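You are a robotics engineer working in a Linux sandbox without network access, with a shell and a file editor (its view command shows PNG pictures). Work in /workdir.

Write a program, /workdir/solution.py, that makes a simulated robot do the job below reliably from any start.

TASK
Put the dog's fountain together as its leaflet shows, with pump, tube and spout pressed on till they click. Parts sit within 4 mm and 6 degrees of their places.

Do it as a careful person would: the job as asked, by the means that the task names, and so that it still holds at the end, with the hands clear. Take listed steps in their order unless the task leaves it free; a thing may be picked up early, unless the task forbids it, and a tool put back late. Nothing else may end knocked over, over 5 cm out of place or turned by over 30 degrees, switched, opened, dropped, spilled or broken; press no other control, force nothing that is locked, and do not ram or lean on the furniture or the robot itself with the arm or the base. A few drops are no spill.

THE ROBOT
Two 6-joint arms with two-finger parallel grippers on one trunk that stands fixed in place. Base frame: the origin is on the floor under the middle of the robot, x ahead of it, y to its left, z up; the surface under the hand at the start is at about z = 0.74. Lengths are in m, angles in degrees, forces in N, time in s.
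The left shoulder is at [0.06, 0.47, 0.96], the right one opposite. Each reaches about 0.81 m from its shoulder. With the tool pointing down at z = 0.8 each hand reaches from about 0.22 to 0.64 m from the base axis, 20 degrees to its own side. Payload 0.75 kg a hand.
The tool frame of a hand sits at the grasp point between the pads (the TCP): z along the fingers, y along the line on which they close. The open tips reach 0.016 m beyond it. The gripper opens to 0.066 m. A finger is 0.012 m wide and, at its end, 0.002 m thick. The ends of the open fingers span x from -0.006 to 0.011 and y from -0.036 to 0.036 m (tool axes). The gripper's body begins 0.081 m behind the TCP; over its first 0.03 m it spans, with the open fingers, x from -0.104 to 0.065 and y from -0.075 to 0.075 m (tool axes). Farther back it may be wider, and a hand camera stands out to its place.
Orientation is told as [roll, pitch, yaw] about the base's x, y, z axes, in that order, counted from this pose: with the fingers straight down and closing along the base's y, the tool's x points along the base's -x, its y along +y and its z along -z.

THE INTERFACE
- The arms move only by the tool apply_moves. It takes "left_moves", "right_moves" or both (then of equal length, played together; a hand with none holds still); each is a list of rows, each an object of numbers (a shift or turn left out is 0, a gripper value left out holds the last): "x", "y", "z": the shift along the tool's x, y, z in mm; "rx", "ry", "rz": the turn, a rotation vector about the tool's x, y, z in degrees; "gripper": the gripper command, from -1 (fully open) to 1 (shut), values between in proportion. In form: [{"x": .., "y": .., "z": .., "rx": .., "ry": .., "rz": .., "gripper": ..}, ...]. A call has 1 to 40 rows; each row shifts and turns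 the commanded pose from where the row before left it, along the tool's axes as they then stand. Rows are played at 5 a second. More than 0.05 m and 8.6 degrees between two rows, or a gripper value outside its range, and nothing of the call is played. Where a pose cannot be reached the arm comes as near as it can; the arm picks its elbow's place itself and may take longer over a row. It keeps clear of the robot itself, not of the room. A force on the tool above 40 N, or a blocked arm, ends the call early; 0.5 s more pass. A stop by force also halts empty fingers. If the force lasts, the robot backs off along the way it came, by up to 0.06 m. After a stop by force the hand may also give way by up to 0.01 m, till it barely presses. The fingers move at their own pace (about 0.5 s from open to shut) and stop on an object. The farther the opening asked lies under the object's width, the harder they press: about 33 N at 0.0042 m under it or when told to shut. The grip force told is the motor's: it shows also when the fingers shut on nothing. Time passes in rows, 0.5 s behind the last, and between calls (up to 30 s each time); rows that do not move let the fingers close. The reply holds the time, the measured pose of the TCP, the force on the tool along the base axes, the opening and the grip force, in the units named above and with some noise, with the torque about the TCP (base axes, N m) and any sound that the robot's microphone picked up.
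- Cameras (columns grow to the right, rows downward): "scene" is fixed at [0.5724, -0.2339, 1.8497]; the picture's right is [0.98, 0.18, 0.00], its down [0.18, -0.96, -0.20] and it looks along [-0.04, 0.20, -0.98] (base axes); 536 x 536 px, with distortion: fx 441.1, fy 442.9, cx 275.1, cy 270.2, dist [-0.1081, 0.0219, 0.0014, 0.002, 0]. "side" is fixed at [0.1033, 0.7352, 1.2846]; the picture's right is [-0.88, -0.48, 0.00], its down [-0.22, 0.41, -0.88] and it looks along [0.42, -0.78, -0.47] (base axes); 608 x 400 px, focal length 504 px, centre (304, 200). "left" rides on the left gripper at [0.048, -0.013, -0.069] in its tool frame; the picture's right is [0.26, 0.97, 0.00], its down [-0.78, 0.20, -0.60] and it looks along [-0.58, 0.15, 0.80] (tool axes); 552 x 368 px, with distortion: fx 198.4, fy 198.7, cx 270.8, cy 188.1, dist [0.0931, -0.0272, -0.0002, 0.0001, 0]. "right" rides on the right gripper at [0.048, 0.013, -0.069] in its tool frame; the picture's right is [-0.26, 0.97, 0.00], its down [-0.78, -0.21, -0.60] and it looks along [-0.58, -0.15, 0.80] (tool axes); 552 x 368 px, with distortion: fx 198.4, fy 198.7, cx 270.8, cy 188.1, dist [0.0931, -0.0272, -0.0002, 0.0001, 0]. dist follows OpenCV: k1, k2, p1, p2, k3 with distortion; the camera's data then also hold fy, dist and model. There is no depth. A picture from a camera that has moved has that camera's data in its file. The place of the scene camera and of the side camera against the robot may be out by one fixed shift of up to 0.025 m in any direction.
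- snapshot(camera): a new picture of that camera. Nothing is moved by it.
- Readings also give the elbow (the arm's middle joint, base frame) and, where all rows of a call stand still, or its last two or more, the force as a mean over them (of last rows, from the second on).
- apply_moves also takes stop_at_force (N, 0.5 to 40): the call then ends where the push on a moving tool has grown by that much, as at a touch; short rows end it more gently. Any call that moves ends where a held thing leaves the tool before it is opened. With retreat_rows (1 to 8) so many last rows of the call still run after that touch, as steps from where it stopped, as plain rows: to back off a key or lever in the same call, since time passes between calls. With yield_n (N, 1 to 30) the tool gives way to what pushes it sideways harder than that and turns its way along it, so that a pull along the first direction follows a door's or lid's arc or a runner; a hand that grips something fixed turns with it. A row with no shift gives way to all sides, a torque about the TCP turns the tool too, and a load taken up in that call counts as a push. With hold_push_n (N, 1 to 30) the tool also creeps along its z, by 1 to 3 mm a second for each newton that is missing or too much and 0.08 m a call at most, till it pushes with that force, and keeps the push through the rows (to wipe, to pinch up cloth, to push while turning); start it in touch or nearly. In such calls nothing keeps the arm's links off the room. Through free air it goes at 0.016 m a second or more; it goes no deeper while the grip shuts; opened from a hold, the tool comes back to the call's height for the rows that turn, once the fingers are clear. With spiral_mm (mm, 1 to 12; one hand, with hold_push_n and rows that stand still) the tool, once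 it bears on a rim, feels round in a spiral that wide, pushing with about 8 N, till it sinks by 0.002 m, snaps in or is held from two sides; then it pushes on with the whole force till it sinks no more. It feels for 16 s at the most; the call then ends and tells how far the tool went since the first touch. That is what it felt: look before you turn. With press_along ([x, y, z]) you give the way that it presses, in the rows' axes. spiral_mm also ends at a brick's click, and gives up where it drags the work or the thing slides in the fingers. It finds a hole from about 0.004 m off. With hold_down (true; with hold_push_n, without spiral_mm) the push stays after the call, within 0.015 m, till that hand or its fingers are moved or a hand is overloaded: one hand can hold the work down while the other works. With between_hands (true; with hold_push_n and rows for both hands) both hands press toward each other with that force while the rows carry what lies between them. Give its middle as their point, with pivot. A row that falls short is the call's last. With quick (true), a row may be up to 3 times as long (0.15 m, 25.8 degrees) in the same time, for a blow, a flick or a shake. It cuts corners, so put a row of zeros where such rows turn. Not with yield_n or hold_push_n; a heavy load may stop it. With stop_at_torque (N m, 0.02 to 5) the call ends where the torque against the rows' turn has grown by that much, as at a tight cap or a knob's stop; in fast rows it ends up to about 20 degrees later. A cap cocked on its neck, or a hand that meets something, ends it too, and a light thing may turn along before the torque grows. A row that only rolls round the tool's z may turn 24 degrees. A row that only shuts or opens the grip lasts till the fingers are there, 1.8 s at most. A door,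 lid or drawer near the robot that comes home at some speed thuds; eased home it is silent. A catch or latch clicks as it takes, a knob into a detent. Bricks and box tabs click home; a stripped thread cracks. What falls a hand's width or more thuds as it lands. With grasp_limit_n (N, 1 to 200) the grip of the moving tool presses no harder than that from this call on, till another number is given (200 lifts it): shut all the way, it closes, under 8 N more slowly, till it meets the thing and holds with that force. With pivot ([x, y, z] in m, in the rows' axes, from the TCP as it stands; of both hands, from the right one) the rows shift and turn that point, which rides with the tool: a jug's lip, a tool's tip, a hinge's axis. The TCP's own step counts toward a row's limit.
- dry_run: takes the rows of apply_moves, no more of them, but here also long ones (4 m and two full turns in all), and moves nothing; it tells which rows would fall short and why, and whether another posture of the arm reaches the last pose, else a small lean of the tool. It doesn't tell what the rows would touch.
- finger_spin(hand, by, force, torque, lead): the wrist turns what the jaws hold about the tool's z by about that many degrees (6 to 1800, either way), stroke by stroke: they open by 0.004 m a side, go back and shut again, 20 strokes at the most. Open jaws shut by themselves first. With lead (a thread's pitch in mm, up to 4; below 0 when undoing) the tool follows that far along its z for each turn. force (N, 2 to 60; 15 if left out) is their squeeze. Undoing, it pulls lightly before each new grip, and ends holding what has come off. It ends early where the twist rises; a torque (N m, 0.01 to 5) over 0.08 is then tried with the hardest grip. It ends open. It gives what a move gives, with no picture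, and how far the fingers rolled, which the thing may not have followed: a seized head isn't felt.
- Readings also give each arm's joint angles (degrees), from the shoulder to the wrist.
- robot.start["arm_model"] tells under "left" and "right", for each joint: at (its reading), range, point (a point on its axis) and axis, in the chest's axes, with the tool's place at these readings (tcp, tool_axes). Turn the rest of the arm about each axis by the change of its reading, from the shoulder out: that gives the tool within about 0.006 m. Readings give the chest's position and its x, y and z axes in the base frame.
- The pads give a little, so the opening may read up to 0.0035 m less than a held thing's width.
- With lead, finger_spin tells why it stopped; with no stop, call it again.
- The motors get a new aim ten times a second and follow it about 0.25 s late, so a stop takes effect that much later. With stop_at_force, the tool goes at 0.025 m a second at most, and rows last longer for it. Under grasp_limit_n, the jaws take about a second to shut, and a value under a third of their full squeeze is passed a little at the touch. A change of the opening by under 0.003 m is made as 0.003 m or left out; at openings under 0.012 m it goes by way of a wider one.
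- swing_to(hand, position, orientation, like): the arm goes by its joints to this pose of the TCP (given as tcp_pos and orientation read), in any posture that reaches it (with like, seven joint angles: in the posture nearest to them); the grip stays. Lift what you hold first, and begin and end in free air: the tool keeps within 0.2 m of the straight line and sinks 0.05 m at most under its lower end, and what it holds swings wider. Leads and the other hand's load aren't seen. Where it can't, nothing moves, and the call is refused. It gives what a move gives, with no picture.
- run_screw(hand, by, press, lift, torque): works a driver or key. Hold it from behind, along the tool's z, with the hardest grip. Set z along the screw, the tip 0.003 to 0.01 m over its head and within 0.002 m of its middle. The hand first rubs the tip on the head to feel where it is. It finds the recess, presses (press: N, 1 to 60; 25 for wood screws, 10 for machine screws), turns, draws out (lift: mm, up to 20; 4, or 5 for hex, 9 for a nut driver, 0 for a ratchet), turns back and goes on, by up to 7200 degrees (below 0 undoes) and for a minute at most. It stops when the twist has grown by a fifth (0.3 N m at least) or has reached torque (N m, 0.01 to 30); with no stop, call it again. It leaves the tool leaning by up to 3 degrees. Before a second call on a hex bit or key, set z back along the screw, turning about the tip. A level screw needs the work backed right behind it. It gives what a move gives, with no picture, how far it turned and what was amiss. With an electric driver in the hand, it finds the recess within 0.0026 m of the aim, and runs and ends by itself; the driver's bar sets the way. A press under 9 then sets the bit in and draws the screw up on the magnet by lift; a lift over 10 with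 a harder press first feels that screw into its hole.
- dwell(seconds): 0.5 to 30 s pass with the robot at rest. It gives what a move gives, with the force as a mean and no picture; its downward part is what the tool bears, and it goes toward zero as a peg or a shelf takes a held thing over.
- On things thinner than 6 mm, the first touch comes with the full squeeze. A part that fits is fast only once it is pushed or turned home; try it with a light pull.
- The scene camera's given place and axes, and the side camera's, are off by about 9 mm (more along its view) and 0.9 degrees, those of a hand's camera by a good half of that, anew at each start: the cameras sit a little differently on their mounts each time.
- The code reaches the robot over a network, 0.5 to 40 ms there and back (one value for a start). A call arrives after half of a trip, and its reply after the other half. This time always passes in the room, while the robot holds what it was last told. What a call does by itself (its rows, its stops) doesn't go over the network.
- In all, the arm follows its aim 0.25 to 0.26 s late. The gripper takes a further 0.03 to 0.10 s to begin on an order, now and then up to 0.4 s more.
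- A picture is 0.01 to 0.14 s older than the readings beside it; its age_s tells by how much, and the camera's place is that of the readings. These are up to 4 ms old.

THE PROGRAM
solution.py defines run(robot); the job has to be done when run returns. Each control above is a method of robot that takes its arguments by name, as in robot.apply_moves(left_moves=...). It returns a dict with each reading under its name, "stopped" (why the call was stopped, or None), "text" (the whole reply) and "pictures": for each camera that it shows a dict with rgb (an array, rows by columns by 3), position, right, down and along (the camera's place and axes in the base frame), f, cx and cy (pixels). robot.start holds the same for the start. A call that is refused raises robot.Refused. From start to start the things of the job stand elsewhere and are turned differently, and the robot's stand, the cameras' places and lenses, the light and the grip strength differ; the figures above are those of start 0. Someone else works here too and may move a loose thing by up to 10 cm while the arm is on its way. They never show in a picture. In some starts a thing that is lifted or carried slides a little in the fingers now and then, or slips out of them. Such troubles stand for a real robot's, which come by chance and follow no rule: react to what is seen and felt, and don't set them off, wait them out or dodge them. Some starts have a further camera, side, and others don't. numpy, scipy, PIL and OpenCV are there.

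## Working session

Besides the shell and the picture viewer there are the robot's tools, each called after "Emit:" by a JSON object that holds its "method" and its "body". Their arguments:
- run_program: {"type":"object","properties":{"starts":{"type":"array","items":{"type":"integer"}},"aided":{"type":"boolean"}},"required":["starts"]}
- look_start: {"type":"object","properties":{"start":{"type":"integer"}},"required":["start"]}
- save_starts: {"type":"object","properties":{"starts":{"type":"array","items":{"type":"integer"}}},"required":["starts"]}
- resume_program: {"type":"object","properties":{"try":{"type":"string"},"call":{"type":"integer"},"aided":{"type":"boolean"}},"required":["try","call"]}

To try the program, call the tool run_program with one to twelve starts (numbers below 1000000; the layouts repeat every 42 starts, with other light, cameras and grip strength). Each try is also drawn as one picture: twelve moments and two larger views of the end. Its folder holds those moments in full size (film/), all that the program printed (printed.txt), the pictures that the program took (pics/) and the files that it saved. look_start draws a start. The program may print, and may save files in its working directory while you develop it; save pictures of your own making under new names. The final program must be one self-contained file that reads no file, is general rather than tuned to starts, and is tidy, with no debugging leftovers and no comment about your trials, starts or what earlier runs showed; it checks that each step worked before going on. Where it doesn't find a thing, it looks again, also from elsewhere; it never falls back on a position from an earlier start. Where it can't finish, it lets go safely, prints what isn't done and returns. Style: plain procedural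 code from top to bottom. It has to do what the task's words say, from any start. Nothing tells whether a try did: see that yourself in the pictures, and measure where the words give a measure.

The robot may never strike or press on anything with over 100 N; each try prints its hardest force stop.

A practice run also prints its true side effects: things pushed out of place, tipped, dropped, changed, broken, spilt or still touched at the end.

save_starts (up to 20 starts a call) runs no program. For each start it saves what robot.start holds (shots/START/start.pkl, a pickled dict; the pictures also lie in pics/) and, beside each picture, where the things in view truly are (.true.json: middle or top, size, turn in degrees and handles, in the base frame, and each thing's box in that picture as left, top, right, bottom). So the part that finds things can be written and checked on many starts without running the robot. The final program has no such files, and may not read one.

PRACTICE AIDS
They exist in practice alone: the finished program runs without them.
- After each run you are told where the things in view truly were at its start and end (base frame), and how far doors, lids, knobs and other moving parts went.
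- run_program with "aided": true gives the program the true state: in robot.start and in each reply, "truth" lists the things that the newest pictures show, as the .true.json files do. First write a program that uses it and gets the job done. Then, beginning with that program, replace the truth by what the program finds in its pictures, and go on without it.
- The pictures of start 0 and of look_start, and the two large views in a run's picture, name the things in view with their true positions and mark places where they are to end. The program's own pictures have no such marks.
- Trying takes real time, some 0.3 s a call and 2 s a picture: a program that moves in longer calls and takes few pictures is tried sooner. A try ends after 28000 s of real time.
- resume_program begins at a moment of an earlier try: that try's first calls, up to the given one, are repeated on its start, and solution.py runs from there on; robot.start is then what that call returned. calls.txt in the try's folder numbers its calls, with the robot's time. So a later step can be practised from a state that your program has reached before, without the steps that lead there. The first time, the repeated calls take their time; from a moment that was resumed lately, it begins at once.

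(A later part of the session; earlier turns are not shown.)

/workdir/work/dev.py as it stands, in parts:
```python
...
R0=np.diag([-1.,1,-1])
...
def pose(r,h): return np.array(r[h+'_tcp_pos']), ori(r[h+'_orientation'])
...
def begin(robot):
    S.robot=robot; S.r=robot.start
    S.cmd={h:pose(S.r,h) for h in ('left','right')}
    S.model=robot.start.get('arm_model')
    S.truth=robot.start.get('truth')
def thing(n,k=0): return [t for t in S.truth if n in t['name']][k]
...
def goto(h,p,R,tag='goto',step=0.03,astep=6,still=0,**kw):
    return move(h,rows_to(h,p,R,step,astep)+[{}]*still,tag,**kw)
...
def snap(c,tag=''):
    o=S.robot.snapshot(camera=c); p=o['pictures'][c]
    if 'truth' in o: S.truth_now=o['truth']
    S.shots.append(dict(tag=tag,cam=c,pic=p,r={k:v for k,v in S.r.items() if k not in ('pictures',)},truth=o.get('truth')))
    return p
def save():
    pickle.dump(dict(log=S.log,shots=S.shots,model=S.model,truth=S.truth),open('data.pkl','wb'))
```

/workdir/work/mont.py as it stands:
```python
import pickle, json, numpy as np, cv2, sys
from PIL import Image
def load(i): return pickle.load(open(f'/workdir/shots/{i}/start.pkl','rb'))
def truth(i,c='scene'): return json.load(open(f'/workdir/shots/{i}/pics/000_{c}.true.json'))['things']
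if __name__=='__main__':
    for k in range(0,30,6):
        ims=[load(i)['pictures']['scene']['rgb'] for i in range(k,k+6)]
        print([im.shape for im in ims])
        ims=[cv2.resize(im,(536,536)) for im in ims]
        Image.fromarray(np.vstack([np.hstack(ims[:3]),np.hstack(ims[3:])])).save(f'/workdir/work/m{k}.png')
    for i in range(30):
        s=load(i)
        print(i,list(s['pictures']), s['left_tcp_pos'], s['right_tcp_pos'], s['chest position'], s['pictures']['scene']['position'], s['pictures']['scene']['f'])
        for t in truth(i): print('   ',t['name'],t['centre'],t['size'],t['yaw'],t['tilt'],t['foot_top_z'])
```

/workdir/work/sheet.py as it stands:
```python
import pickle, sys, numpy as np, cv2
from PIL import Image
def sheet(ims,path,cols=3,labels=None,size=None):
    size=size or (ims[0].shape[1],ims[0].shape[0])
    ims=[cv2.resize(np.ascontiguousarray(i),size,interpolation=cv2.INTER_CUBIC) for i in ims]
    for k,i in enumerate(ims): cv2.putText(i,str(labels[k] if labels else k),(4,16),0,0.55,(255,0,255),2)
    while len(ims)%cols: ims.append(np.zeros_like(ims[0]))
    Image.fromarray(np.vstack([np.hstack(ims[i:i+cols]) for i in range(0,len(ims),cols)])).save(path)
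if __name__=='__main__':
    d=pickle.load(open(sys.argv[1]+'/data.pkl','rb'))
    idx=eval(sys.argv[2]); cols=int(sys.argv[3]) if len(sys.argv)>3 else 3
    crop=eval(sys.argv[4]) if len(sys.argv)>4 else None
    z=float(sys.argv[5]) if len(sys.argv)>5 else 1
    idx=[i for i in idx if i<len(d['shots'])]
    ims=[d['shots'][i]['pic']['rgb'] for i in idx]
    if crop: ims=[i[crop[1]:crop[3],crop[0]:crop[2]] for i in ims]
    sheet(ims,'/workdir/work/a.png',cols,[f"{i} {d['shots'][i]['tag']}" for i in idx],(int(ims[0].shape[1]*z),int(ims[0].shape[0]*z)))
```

View /workdir/work/a.png

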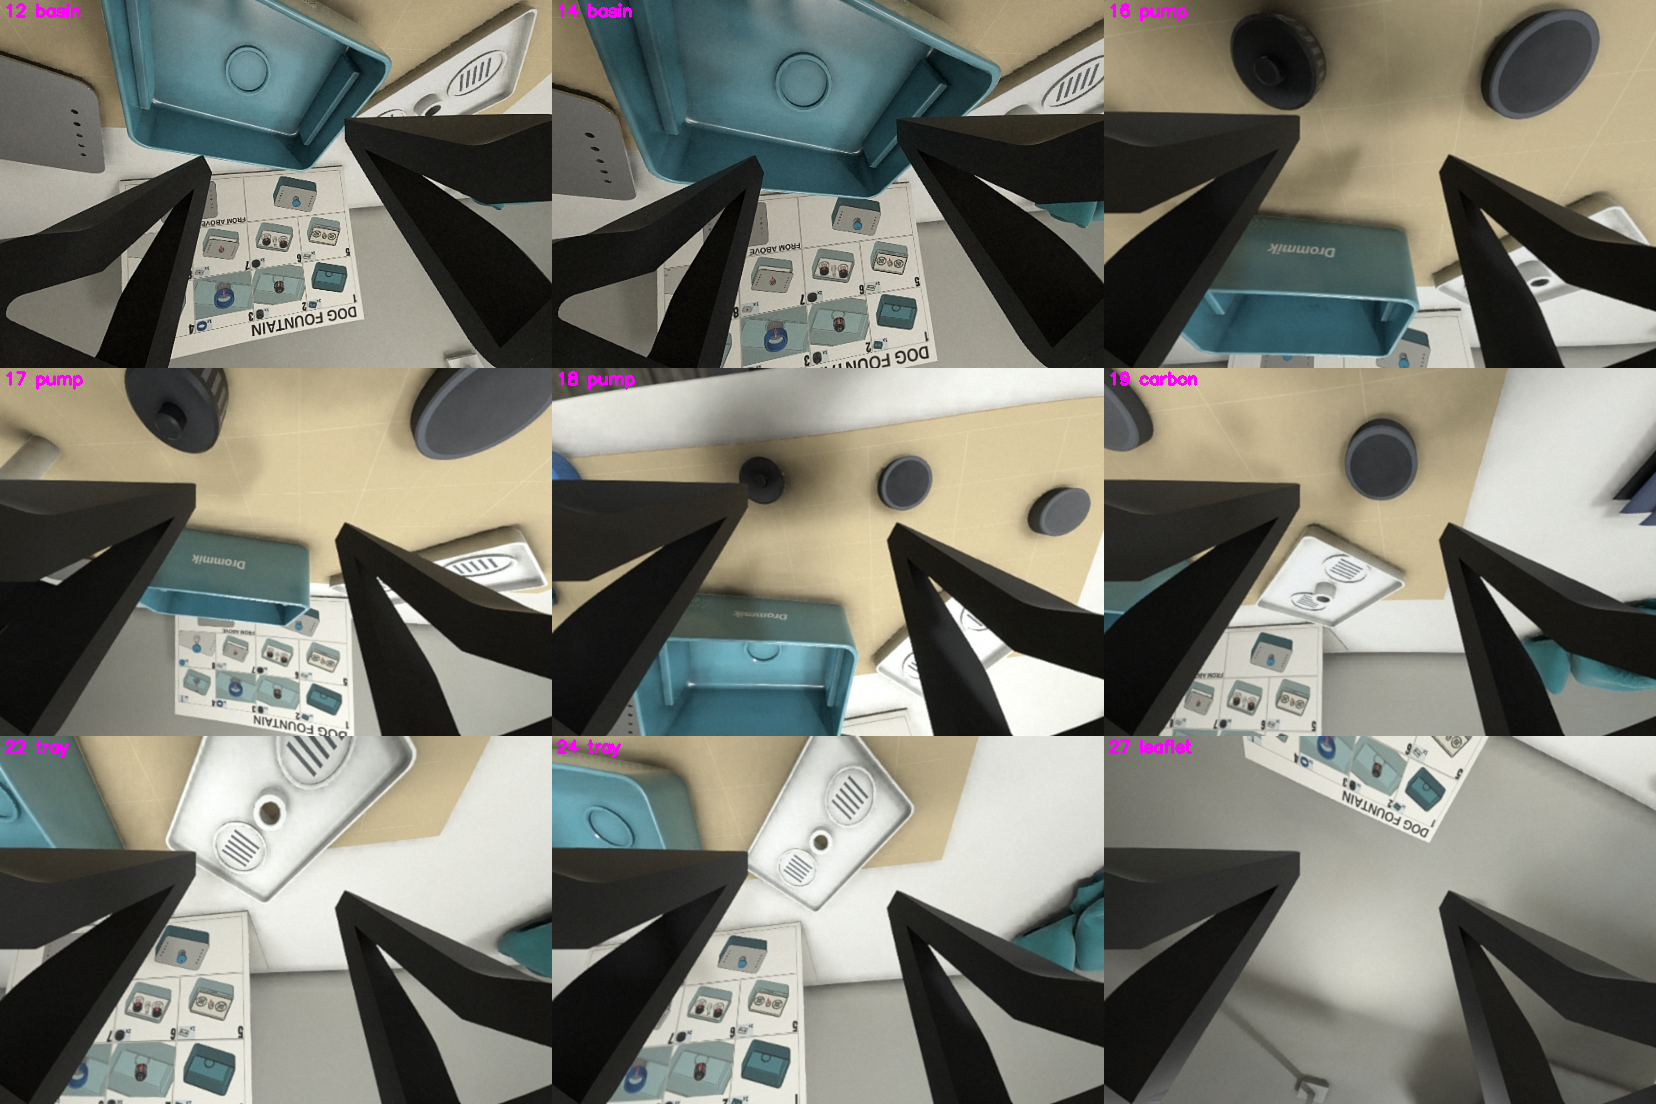

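```bash
cd /workdir; cat > work/t.py <<'EOF'
import sys; sys.path.insert(0,'work')
from mont import *
np.set_printoptions(precision=4,suppress=True,linewidth=160)
for i in (0,1,6):
    m=load(i)['arm_model']
    for h in ('left','right'):
        a=m[h]; P=np.array(a['point']); A=np.array(a['axis']); t=np.array(a['tcp']); T=np.array(a['tool_axes'])
        print(i,h,a['at'],'L1',np.linalg.norm(P[3]-P[1]),'L2',np.linalg.norm(P[5]-P[3]),'L3',np.linalg.norm(t-P[5]), T@(t-P[5]), 'ang1',np.degrees(np.arctan2(np.hypot(*(P[3]-P[1])[:2]),(P[3]-P[1])[2])),'ang2',np.degrees(np.arctan2(np.hypot(*(P[5]-P[3])[:2]),(P[5]-P[3])[2])), P[1])
    s=load(i)
    for h in ('left','right'):
        from dev import pose
        p,R=pose(s,h); c=s['pictures'][h]
        print(R.T@(c['position']-p), R.T@c['right'],R.T@c['down'],R.T@c['along'],c['f'],c['fy'],c['cx'],c['cy'],c['dist'])
EOF
python3 work/t.py
```

```text
0 left [52.28, 18.97, 0.0, 69.33, 0.05, 93.03, 52.08] L1 0.3058107094265993 L2 0.3000254989163421 L3 0.19965352488749102 [0.0001 0.     0.1996] ang1 30.201672444135816 ang2 88.30012030324549 [0.06 0.47 0.  ]
0 right [51.0, 12.31, 0.0, 84.45, 0.07, 84.54, 50.68] L1 0.305849276605324 L2 0.2999909831978288 L3 0.19974979349175812 [0.0001 0.0001 0.1998] ang1 23.538569301994965 ang2 96.75766239030129 [ 0.06 -0.47  0.  ]
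[ 0.0474 -0.0128 -0.0694] [0.2543 0.9672 0.0002] [-0.7759  0.2042 -0.5969] [-0.5773  0.1516  0.8023] 198.4 198.7 270.8 188.1 [ 0.0931 -0.0272 -0.0002  0.0001  0.    ]
[ 0.0475  0.0122 -0.0698] [-0.2577  0.9662 -0.0002] [-0.7753 -0.2069 -0.5968] [-0.5767 -0.1537  0.8024] 198.4 198.7 270.8 188.1 [ 0.0931 -0.0272 -0.0002  0.0001  0.    ]
1 left [40.37, 7.17, 0.0, 88.02, 0.15, 85.95, 40.13] L1 0.30581782158664333 L2 0.3001044151624564 L3 0.19973938019329088 [0.0001 0.     0.1997] ang1 18.390022728465034 ang2 95.18097562183486 [0.06 0.47 0.  ]
1 right [61.14, 20.9, 0.0, 61.74, 0.06, 98.66, 60.74] L1 0.30581205012229323 L2 0.3000259488777596 L3 0.19974939299031674 [0.0001 0.     0.1998] ang1 32.12118032519272 ang2 82.62734862392394 [ 0.06 -0.47  0.  ]
[ 0.0478 -0.0123 -0.0695] [ 0.2561  0.9666 -0.0017] [-0.7758  0.2045 -0.5969] [-0.5766  0.1541  0.8024] 198.4 198.7 270.8 188.1 [ 0.0931 -0.0272 -0.0002  0.0001  0.    ]
[ 0.0473  0.0132 -0.0698] [-0.2566  0.9665 -0.0011] [-0.7758 -0.2066 -0.5962] [-0.5764 -0.1521  0.8029] 198.4 198.7 270.8 188.1 [ 0.0931 -0.0272 -0.0002  0.0001  0.    ]
6 left [62.29, 29.43, 0.0, 47.48, 0.08, 104.38, 61.96] L1 0.3058336966392029 L2 0.2999855496519791 L3 0.19974826657570774 [ 0.     -0.      0.1998] ang1 40.66063285113825 ang2 76.89845415943577 [0.06 0.47 0.  ]
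6 right [25.79, -5.98, 0.0, 90.87, -0.02, 96.2, 25.69] L1 0.30588403031214295 L2 0.2999564801767083 L3 0.199735374933936 [ 0.0001 -0.0001  0.1997] ang1 5.251687865169136 ang2 84.89317676136554 [ 0.06 -0.47  0.  ]
[ 0.0482 -0.0128 -0.0693] [ 0.2557  0.9668 -0.0016] [-0.7751  0.204  -0.598 ] [-0.5778  0.1541  0.8015] 198.4 198.7 270.8 188.1 [ 0.0931 -0.0272 -0.0002  0.0001  0.    ]
[ 0.0484  0.013  -0.0694] [-0.2555  0.9668 -0.0025] [-0.775  -0.2063 -0.5974] [-0.578  -0.1507  0.8019] 198.4 198.7 270.8 188.1 [ 0.0931 -0.0272 -0.0002  0.0001  0.    ]
```

```bash
cd /workdir; cat >> work/dev.py <<'EOF'
SH={'left':np.array([0.06,0.47,0.96]),'right':np.array([0.06,-0.47,0.96])}
L1,L2,L3=0.3058,0.3,0.1997
def azim(h,p): return np.degrees(np.arctan2(p[1]-SH[h][1],p[0]-SH[h][0]))
def stretch(h,p,R): return np.linalg.norm(np.array(p)-R[:,2]*L3-SH[h])
def reach(h,p,R): return stretch(h,p,R)<0.598
def Rz(a): return Rot.from_euler('z',a,degrees=True).as_matrix()
def Ry(a): return Rot.from_euler('y',a,degrees=True).as_matrix()
def Rx(a): return Rot.from_euler('x',a,degrees=True).as_matrix()
def lean(az,tilt,spin=0): return Rz(az)@Ry(-tilt)@Rz(spin)@R0
EOF
cat > solution.py <<'EOF'
import sys; sys.path.insert(0,'/workdir/work')
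from dev import *
def run(robot):
    begin(robot)
    try:
        def park(h): 
            s=1 if h=='left' else -1
            goto(h,[0.30,0.55*s,1.03],lean(0,0),step=0.045)
        def look(h,n,views,k=0):
            t=thing(n,k); c=np.array(t['centre']); c[2]=t['foot_top_z'][1]
            az=azim(h,c)
            up=np.array([0,0,0.92-c[2]])
            first=True
            for tilt,spin,d,back in views:
                R=lean(az,tilt,spin)
                p=c+[0,0,d]+R[:,0]*[1,1,0]*back
                if not reach(h,p,R): print('skip',n,tilt,spin,d); continue
                if first:
                    q=p.copy(); q[2]=max(q[2],0.90)
                    goto(h,q,lean(az,max(tilt,15),spin),step=0.045); first=False
                goto(h,p,R,still=5,tag=n)
                snap(h,n)
            q=p.copy(); q[2]=max(q[2],0.90)
            goto(h,q,lean(az,15,spin),step=0.045)
        park('left'); park('right'); snap('scene'); snap('side')
        V=((0,0,0.03,0),(0,60,0.03,0),(0,-60,0.03,0),(0,0,0.07,0),(0,0,0.11,0.02),(20,0,0.06,0),(0,0,0.06,0.06),(0,0,0.06,-0.03))
        look('left','basin',V)
        look('left','tray',V)
        W=((0,0,0.025,0),(0,70,0.025,0),(25,0,0.025,0),(40,0,0.03,0.02),(0,0,0.025,-0.03))
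        look('left','pump',W); look('left','carbon',W)
        park('left')
        look('right','plate',V)
        for n in ('ring','cap','tube'): look('right',n,W)
        look('right','basin',((25,0,0.03,0),(25,0,0.08,0),(35,0,0.08,0),(35,40,0.08,0)))
        park('right')
    finally: save()
EOF
```

```text
(no output)
```

Emit:
{"method": "run_program", "body": {"starts": [3,11], "aided": true}}

```text
start 3: the program ran to its end; ended at 187 s after 122 calls; force stops 0; side effects: none; picture: runs/006_start3/film.png
truly, at the start (base frame, m): fountain basin middle [0.471, 0.09, 0.787], turned -176.0 degrees; foam ring middle [0.358, -0.219, 0.761], turned 164.0 degrees; filter tray middle [0.586, 0.273, 0.762], turned -175.0 degrees; carbon filter middle [0.413, 0.405, 0.757], turned -120.0 degrees; carbon filter middle [0.336, 0.241, 0.757], turned -88.0 degrees; drinking plate middle [0.566, -0.172, 0.762], turned 143.0 degrees; water pump middle [0.502, 0.396, 0.77], turned -150.0 degrees; riser tube middle [0.368, -0.012, 0.788], turned -89.0 degrees; spout cap middle [0.313, -0.097, 0.763], turned 52.0 degrees; beige work board middle [0.466, 0.075, 0.749], turned -89.0 degrees; folded blue shorts middle [0.462, 0.745, 0.764], turned -89.0 degrees; folded grey shorts middle [0.454, 0.742, 0.748], turned -91.0 degrees
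truly, at the end (base frame, m): fountain basin middle [0.471, 0.09, 0.787], turned -176.0 degrees; foam ring middle [0.358, -0.219, 0.761], turned 164.0 degrees; filter tray middle [0.586, 0.273, 0.762], turned -175.0 degrees; carbon filter middle [0.413, 0.405, 0.757], turned -120.0 degrees; carbon filter middle [0.336, 0.241, 0.757], turned -88.0 degrees; drinking plate middle [0.566, -0.172, 0.762], turned 143.0 degrees; water pump middle [0.557, 0.439, 0.77], turned -144.0 degrees; riser tube middle [0.368, -0.012, 0.788], turned -89.0 degrees; spout cap middle [0.313, -0.097, 0.763], turned 52.0 degrees; folded blue shorts middle [0.462, 0.745, 0.764], turned -89.0 degrees; folded grey shorts middle [0.454, 0.742, 0.748], turned -91.0 degrees
=146.9 r p=[ 0.3121 -0.0971  0.8045] rpy=[-0.2, -0.1, 125.5] err=[-0.9 -0.1  2.5] [ 0.2 -0.1 -0.4] F=[-1.7, -4.5, 1.9] w=0.066 g=0.1  
cap        t=151.1 r p=[ 0.3135 -0.0978  0.7991] rpy=[0.4, -24.9, 55.6] err=[ 0.5 -0.8 -2.9] [ 0.1  0.4 -0.1] F=[5.7, 6.2, -4.6] w=0.066 g=0.0  
cap        t=153.2 r p=[ 0.3055 -0.1097  0.8045] rpy=[0.6, -39.7, 55.2] err=[ 1.1 -0.  -2.5] [ 0.   0.5 -0.3] F=[4.8, 5.1, -6.4] w=0.066 g=0.2  
cap        t=156.2 r p=[ 0.3281 -0.0729  0.8048] rpy=[0.3, -0.4, 55.9] err=[-1.7 -0.7  2.8] [0.5 0.  0. ] F=[-4.9, -8.5, 1.6] w=0.066 g=0.0  
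goto       t=157.4 r p=[ 0.3294 -0.0715  0.8942] rpy=[0.4, -14.5, 55.8] err=[-0.4  0.7 -5.8] [-0.2  0.6  0.1] F=[6.4, 8.0, -0.9] w=0.066 g=0.1  
goto       t=158.4 r p=[ 0.3664 -0.0157  0.9009] rpy=[0.4, -15.0, 55.8] err=[-1.6 -3.7  0.9] [ 0.2  0.3 -0.2] F=[-6.1, -9.4, -1.0] w=0.066 g=0.1  
tube       t=160.5 r p=[ 0.3679 -0.0138  0.8532] rpy=[0.2, -0.3, 55.9] err=[-0.1 -1.8  2.2] [ 0.4 -0.  -0.2] F=[-8.0, -11.9, 0.1] w=0.066 g=0.2  
tube       t=164.5 r p=[ 0.3679 -0.013   0.8535] rpy=[0.2, -0.2, 125.7] err=[-0.1 -1.   2.5] [ 0.   0.3 -0.4] F=[-5.3, -10.4, -0.2] w=0.066 g=0.1  
tube       t=168.7 r p=[ 0.3686 -0.0135  0.8443] rpy=[0.5, -24.2, 55.9] err=[ 0.6 -1.5 -6.7] [-0.4  0.8  0. ] F=[7.0, 9.6, -3.5] w=0.066 g=0.0  
tube       t=170.9 r p=[ 0.3602 -0.026   0.8508] rpy=[0.4, -39.3, 55.7] err=[ 0.7 -1.3 -5.2] [-0.4  0.6 -0.1] F=[4.0, 8.4, -4.2] w=0.066 g=0.0  
tube       t=173.9 r p=[0.3845 0.0125 0.8537] rpy=[0.4, -0.1, 56.1] err=[-0.2 -0.4  2.7] [0.3 0.3 0. ] F=[-9.9, -15.7, -0.4] w=0.066 g=0.1  
goto       t=175.1 r p=[0.3849 0.013  0.8915] rpy=[0.4, -13.8, 56.0] err=[ 0.2  0.1 -8.5] [-0.8  1.   0. ] F=[10.0, 13.8, -0.1] w=0.066 g=0.0  
skip basin 25 0 0.03
skip basin 25 0 0.08
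goto       t=176.6 r p=[0.4656 0.0908 0.9065] rpy=[0.6, -34.5, 53.8] err=[-5.4  0.8  1.5] [-0.1  0.7  0.4] F=[-12.1, -16.0, -1.0] w=0.066 g=0.0  
basin      t=178.3 r p=[0.4661 0.0911 0.907 ] rpy=[0.6, -34.6, 53.7] err=[-4.9  1.1  2. ] [-0.   0.6  0.3] F=[-10.8, -14.9, -1.5] w=0.066 g=0.0  
basin      t=181.3 r p=[0.4678 0.0918 0.9073] rpy=[-23.9, -26.6, 99.2] err=[-3.2  1.8  2.3] [ 0.5  0.4 -0.1] F=[0.4, 0.4, 1.5] w=0.066 g=0.1  
goto       t=182.3 r p=[0.4672 0.091  0.9013] rpy=[-19.6, -22.7, 97.5] err=[-3.8  1.  -3.7] [12.2 -8.2 -0.1] F=[1.7, 1.9, -0.1] w=0.066 g=0.0  
goto       t=186.6 r p=[ 0.2897 -0.5512  0.86  ] rpy=[14.5, -8.8, -1.0] err=[ -10.3   -1.2 -170. ] [14.4 -8.9  0.1] F=[-3.8, 2.8, 0.4] w=0.066 g=0.2

start 11: the program ran to its end; ended at 175 s after 118 calls; force stops 0; side effects: none; picture: runs/006_start11/film.png
truly, at the start (base frame, m): fountain basin middle [0.501, 0.025, 0.787], turned -14.0 degrees; foam ring middle [0.295, 0.035, 0.761], turned -114.0 degrees; filter tray middle [0.499, 0.282, 0.762], turned -173.0 degrees; carbon filter middle [0.34, 0.408, 0.757], turned -171.0 degrees; carbon filter middle [0.298, 0.286, 0.757], turned 13.0 degrees; drinking plate middle [0.518, -0.243, 0.762], turned -15.0 degrees; water pump middle [0.342, 0.143, 0.77], turned 150.0 degrees; riser tube middle [0.322, -0.048, 0.788], turned -91.0 degrees; spout cap middle [0.327, -0.211, 0.763], turned 20.0 degrees; beige work board middle [0.423, 0.036, 0.749], turned -91.0 degrees
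truly, at the end (base frame, m): fountain basin middle [0.501, 0.025, 0.787], turned -14.0 degrees; foam ring middle [0.303, 0.038, 0.761], turned -119.0 degrees; filter tray middle [0.499, 0.282, 0.762], turned -173.0 degrees; carbon filter middle [0.34, 0.408, 0.757], turned -171.0 degrees; carbon filter middle [0.298, 0.286, 0.757], turned 13.0 degrees; drinking plate middle [0.518, -0.243, 0.762], turned -15.0 degrees; water pump middle [0.342, 0.143, 0.77], turned 150.0 degrees; riser tube middle [0.304, -0.089, 0.757], turned -23.0 degrees; spout cap middle [0.327, -0.211, 0.763], turned 20.0 degrees; folded blue shorts middle [0.412, 0.745, 0.764], turned -89.0 degrees; folded grey shorts middle [0.404, 0.742, 0.748], turned -91.0 degrees
0.4] F=[5.2, 4.3, -4.2] w=0.066 g=0.1  
cap        t=138.1 r p=[ 0.3162 -0.2179  0.806 ] rpy=[0.3, -40.0, 44.0] err=[ 0.2  3.8 -1. ] [0.2 0.2 0.1] F=[2.3, 4.1, -5.7] w=0.066 g=0.1  
cap        t=141.0 r p=[ 0.3473 -0.1907  0.8025] rpy=[0.5, -0.3, 43.7] err=[-1.2 -0.6  0.5] [ 0.6  0.1 -0.4] F=[-6.9, -5.7, 1.3] w=0.066 g=0.0  
goto       t=142.1 r p=[ 0.3482 -0.188   0.8965] rpy=[0.5, -14.7, 44.0] err=[-0.3  2.1 -3.5] [ 0.1  0.6 -0. ] F=[6.5, 6.8, -0.4] w=0.066 g=0.0  
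goto       t=143.4 r p=[ 0.3204 -0.05    0.8992] rpy=[0.2, -14.8, 57.8] err=[-1.6 -2.  -0.8] [-0.1  0.3 -0.3] F=[-6.0, -7.5, -0.3] w=0.066 g=0.1  
tube       t=145.5 r p=[ 0.3219 -0.049   0.8516] rpy=[0.3, -0.1, 58.0] err=[-0.1 -1.   0.6] [ 0.2  0.2 -0.2] F=[-6.4, -10.2, 0.2] w=0.066 g=0.1  
tube       t=149.4 r p=[ 0.3232 -0.0473  0.8525] rpy=[-0.1, -0.2, 127.6] err=[1.2 0.7 1.5] [ 0.2  0.  -0.6] F=[-1.7, -2.8, 1.2] w=0.066 g=0.1  
tube       t=153.6 r p=[ 0.3246 -0.0477  0.8453] rpy=[0.2, -24.2, 58.2] err=[ 2.6  0.3 -5.7] [-0.6  0.6  0.1] F=[6.4, 7.8, -2.8] w=0.066 g=0.1  
tube       t=155.7 r p=[ 0.3168 -0.0609  0.851 ] rpy=[0.0, -39.6, 57.9] err=[ 2.9  0.1 -5. ] [-0.3  0.2 -0.3] F=[4.3, 7.5, -3.5] w=0.066 g=0.1  
tube       t=158.6 r p=[ 0.3398 -0.0244  0.8524] rpy=[0.2, -0.2, 58.2] err=[ 2.  -1.9  1.4] [0.3 0.1 0. ] F=[-6.1, -9.7, 0.7] w=0.066 g=0.0  
goto       t=159.8 r p=[ 0.3398 -0.0225  0.8915] rpy=[0.2, -14.0, 57.9] err=[ 2.   0.  -8.5] [-0.7  0.7 -0.2] F=[6.8, 10.5, -1.0] w=0.066 g=0.0  
goto       t=161.1 r p=[0.4998 0.0233 0.8993] rpy=[0.4, -24.6, 48.3] err=[-1.2 -1.7 -0.7] [-0.1  0.5  0.2] F=[-12.1, -14.2, -3.0] w=0.066 g=0.0  
basin      t=163.0 r p=[0.5029 0.027  0.8608] rpy=[0.6, -25.4, 48.1] err=[1.9 2.  5.8] [0.7 0.1 0.1] F=[2.0, 2.2, 3.3] w=0.066 g=0.1  
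basin      t=164.9 r p=[0.4997 0.0238 0.8974] rpy=[0.6, -24.0, 48.2] err=[-1.3 -1.2 -7.6] [-0.4  1.1  0.1] F=[-9.8, -10.8, -2.7] w=0.066 g=0.1  
basin      t=166.8 r p=[0.5011 0.0251 0.8901] rpy=[0.7, -33.7, 47.8] err=[  0.1   0.1 -14.9] [-0.6  1.3 -0.1] F=[12.1, 14.0, -1.6] w=0.066 g=0.0  
basin      t=169.7 r p=[0.5003 0.0247 0.89  ] rpy=[-22.5, -25.6, 92.9] err=[ -0.7  -0.3 -15. ] [-0.6  1.5 -0.3] F=[7.1, 7.9, -1.7] w=0.066 g=0.0  
goto       t=171.1 r p=[0.5004 0.0245 0.9064] rpy=[-13.5, -16.4, 90.4] err=[-0.6 -0.5  1.4] [ 5.  -3.6  0.2] F=[-9.1, -9.2, 0.2] w=0.066 g=0.0  
goto       t=174.9 r p=[ 0.2862 -0.5519  0.9619] rpy=[6.6, -2.8, -0.3] err=[-13.8  -1.9 -68.1] [ 6.6 -2.8 -0.1] F=[0.4, -0.3, -4.2] w=0.066 g=0.0
```

```bash
cd /workdir; python3 -c "
import pickle
d=pickle.load(open('runs/006_start3/data.pkl','rb'))
print([(i,s['tag']) for i,s in enumerate(d['shots'])])"; python3 work/sheet.py runs/006_start3 "[2,3,5,10,11,13]" 2 "(40,0,510,300)" 1.7
```

```text
[(0, ''), (1, ''), (2, 'basin'), (3, 'basin'), (4, 'basin'), (5, 'basin'), (6, 'basin'), (7, 'basin'), (8, 'basin'), (9, 'tray'), (10, 'tray'), (11, 'tray'), (12, 'tray'), (13, 'tray'), (14, 'tray'), (15, 'tray'), (16, 'tray'), (17, 'pump'), (18, 'pump'), (19, 'pump'), (20, 'pump'), (21, 'pump'), (22, 'carbon'), (23, 'carbon'), (24, 'carbon'), (25, 'carbon'), (26, 'carbon'), (27, 'plate'), (28, 'plate'), (29, 'plate'), (30, 'plate'), (31, 'plate'), (32, 'plate'), (33, 'plate'), (34, 'ring'), (35, 'ring'), (36, 'ring'), (37, 'ring'), (38, 'ring'), (39, 'cap'), (40, 'cap'), (41, 'cap'), (42, 'cap'), (43, 'cap'), (44, 'tube'), (45, 'tube'), (46, 'tube'), (47, 'tube'), (48, 'tube'), (49, 'basin'), (50, 'basin')]
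```

View /workdir/work/a.png

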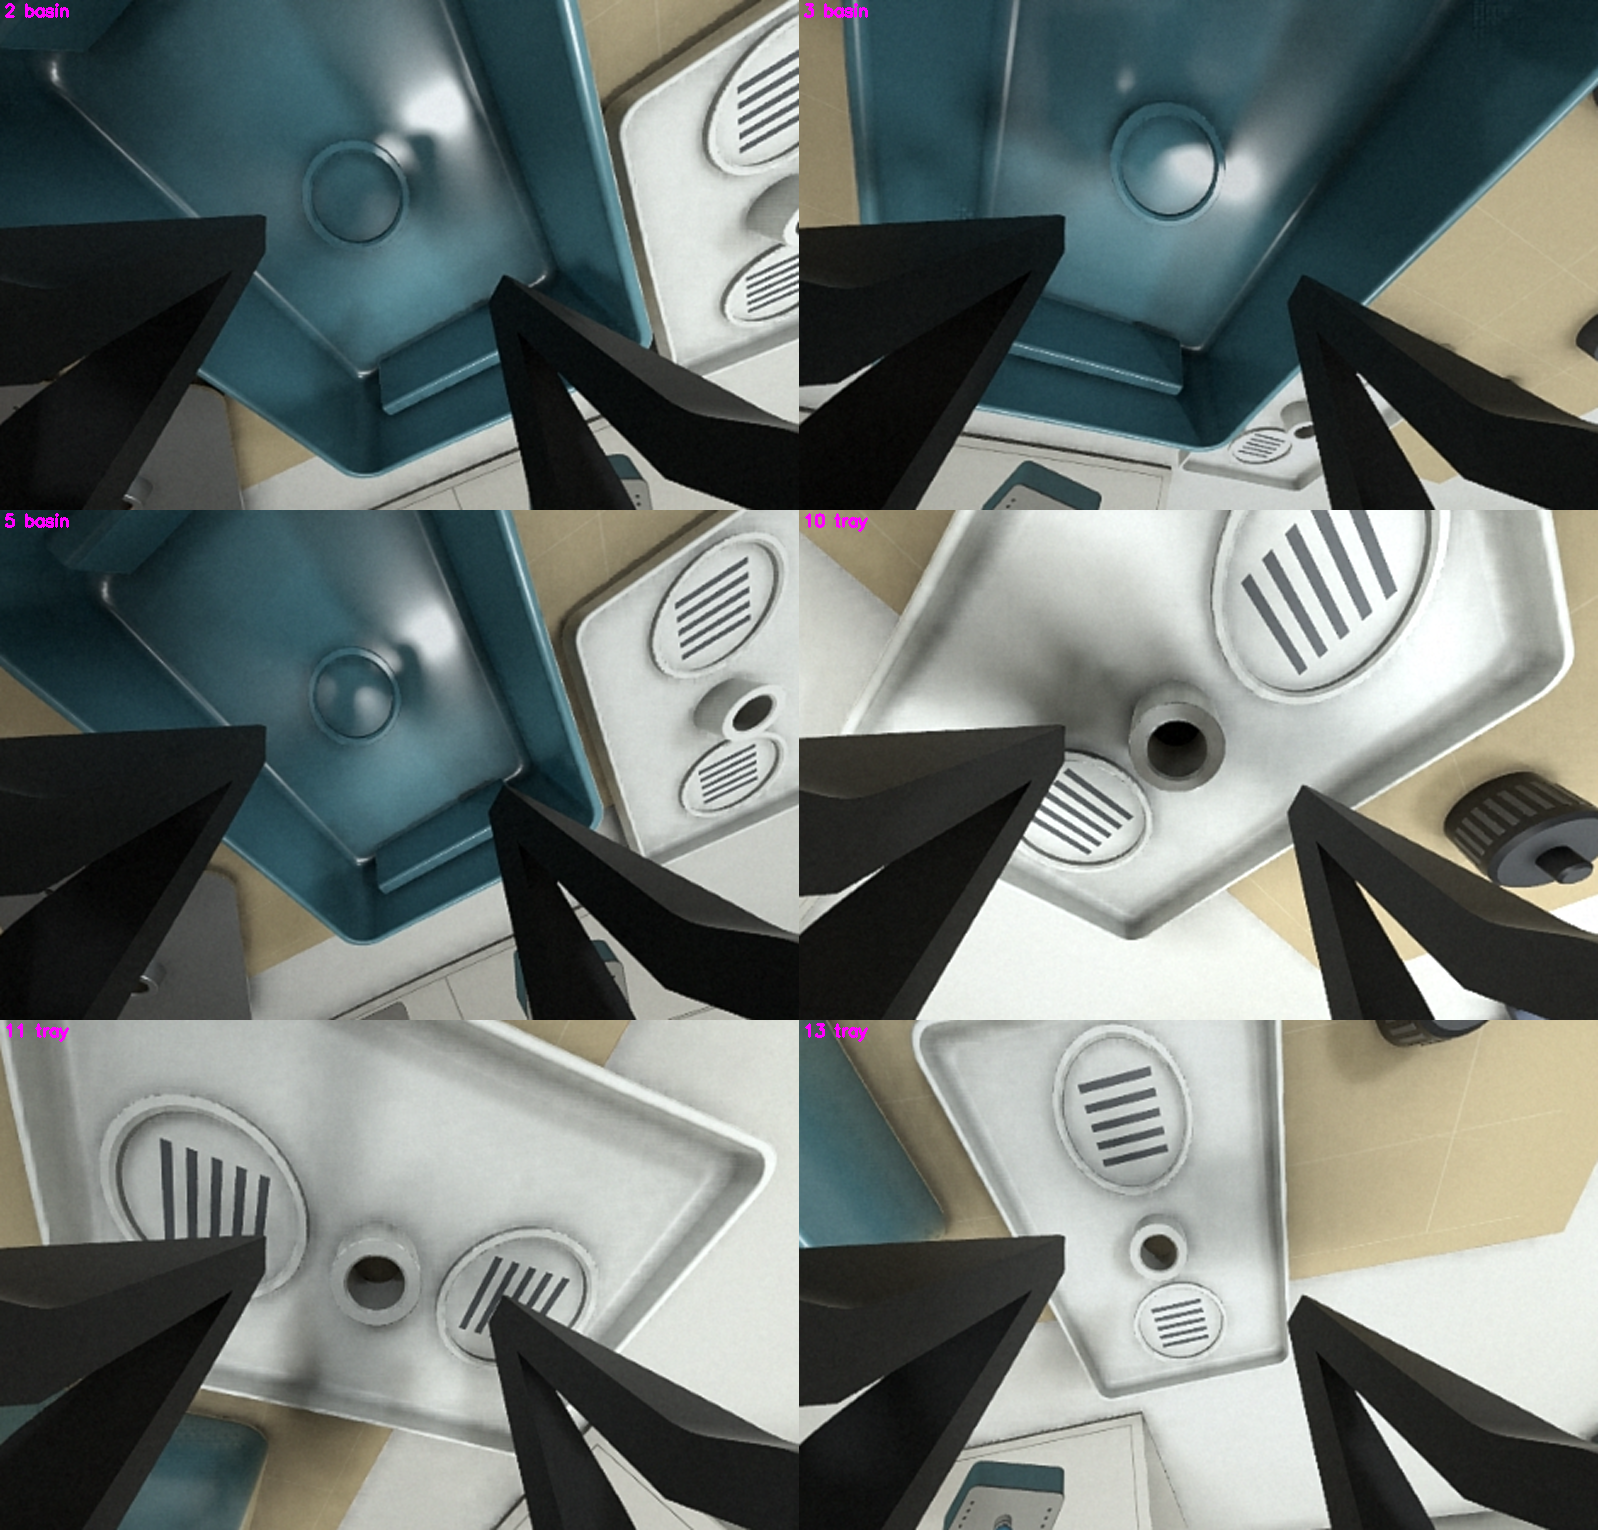

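```bash
cd /workdir; cat > work/t.py <<'EOF'
import sys; sys.path.insert(0,'work')
from sheet import *
d=pickle.load(open('runs/006_start3/data.pkl','rb'))
ims=[];lab=[]
def proj(p,X):
    v=np.array(X)-p['position']; x=v@p['right']/(v@p['along']); y=v@p['down']/(v@p['along']); k=1+p['dist'][0]*(x*x+y*y)+p['dist'][1]*(x*x+y*y)**2
    return p['cx']+p['f']*x*k,p['cy']+p['fy']*y*k
for i in (17,19,20,22,24,25,28,30,34,36,37,39,41,42,44,47):
    s=d['shots'][i]; t=[t for t in s['truth'] if s['tag'] in t['name']]
    if not t: continue
    u,v=proj(s['pic'],t[0]['centre'])
    im=cv2.getRectSubPix(s['pic']['rgb'],(130,130),(u,v))
    im=(255*(im/255.)**0.7).astype(np.uint8)
    ims.append(im);lab.append(f"{i} {s['tag']}")
sheet(ims,'work/a.png',4,lab,(390,390))
EOF
python3 work/t.py
```

```text
(no output)
```

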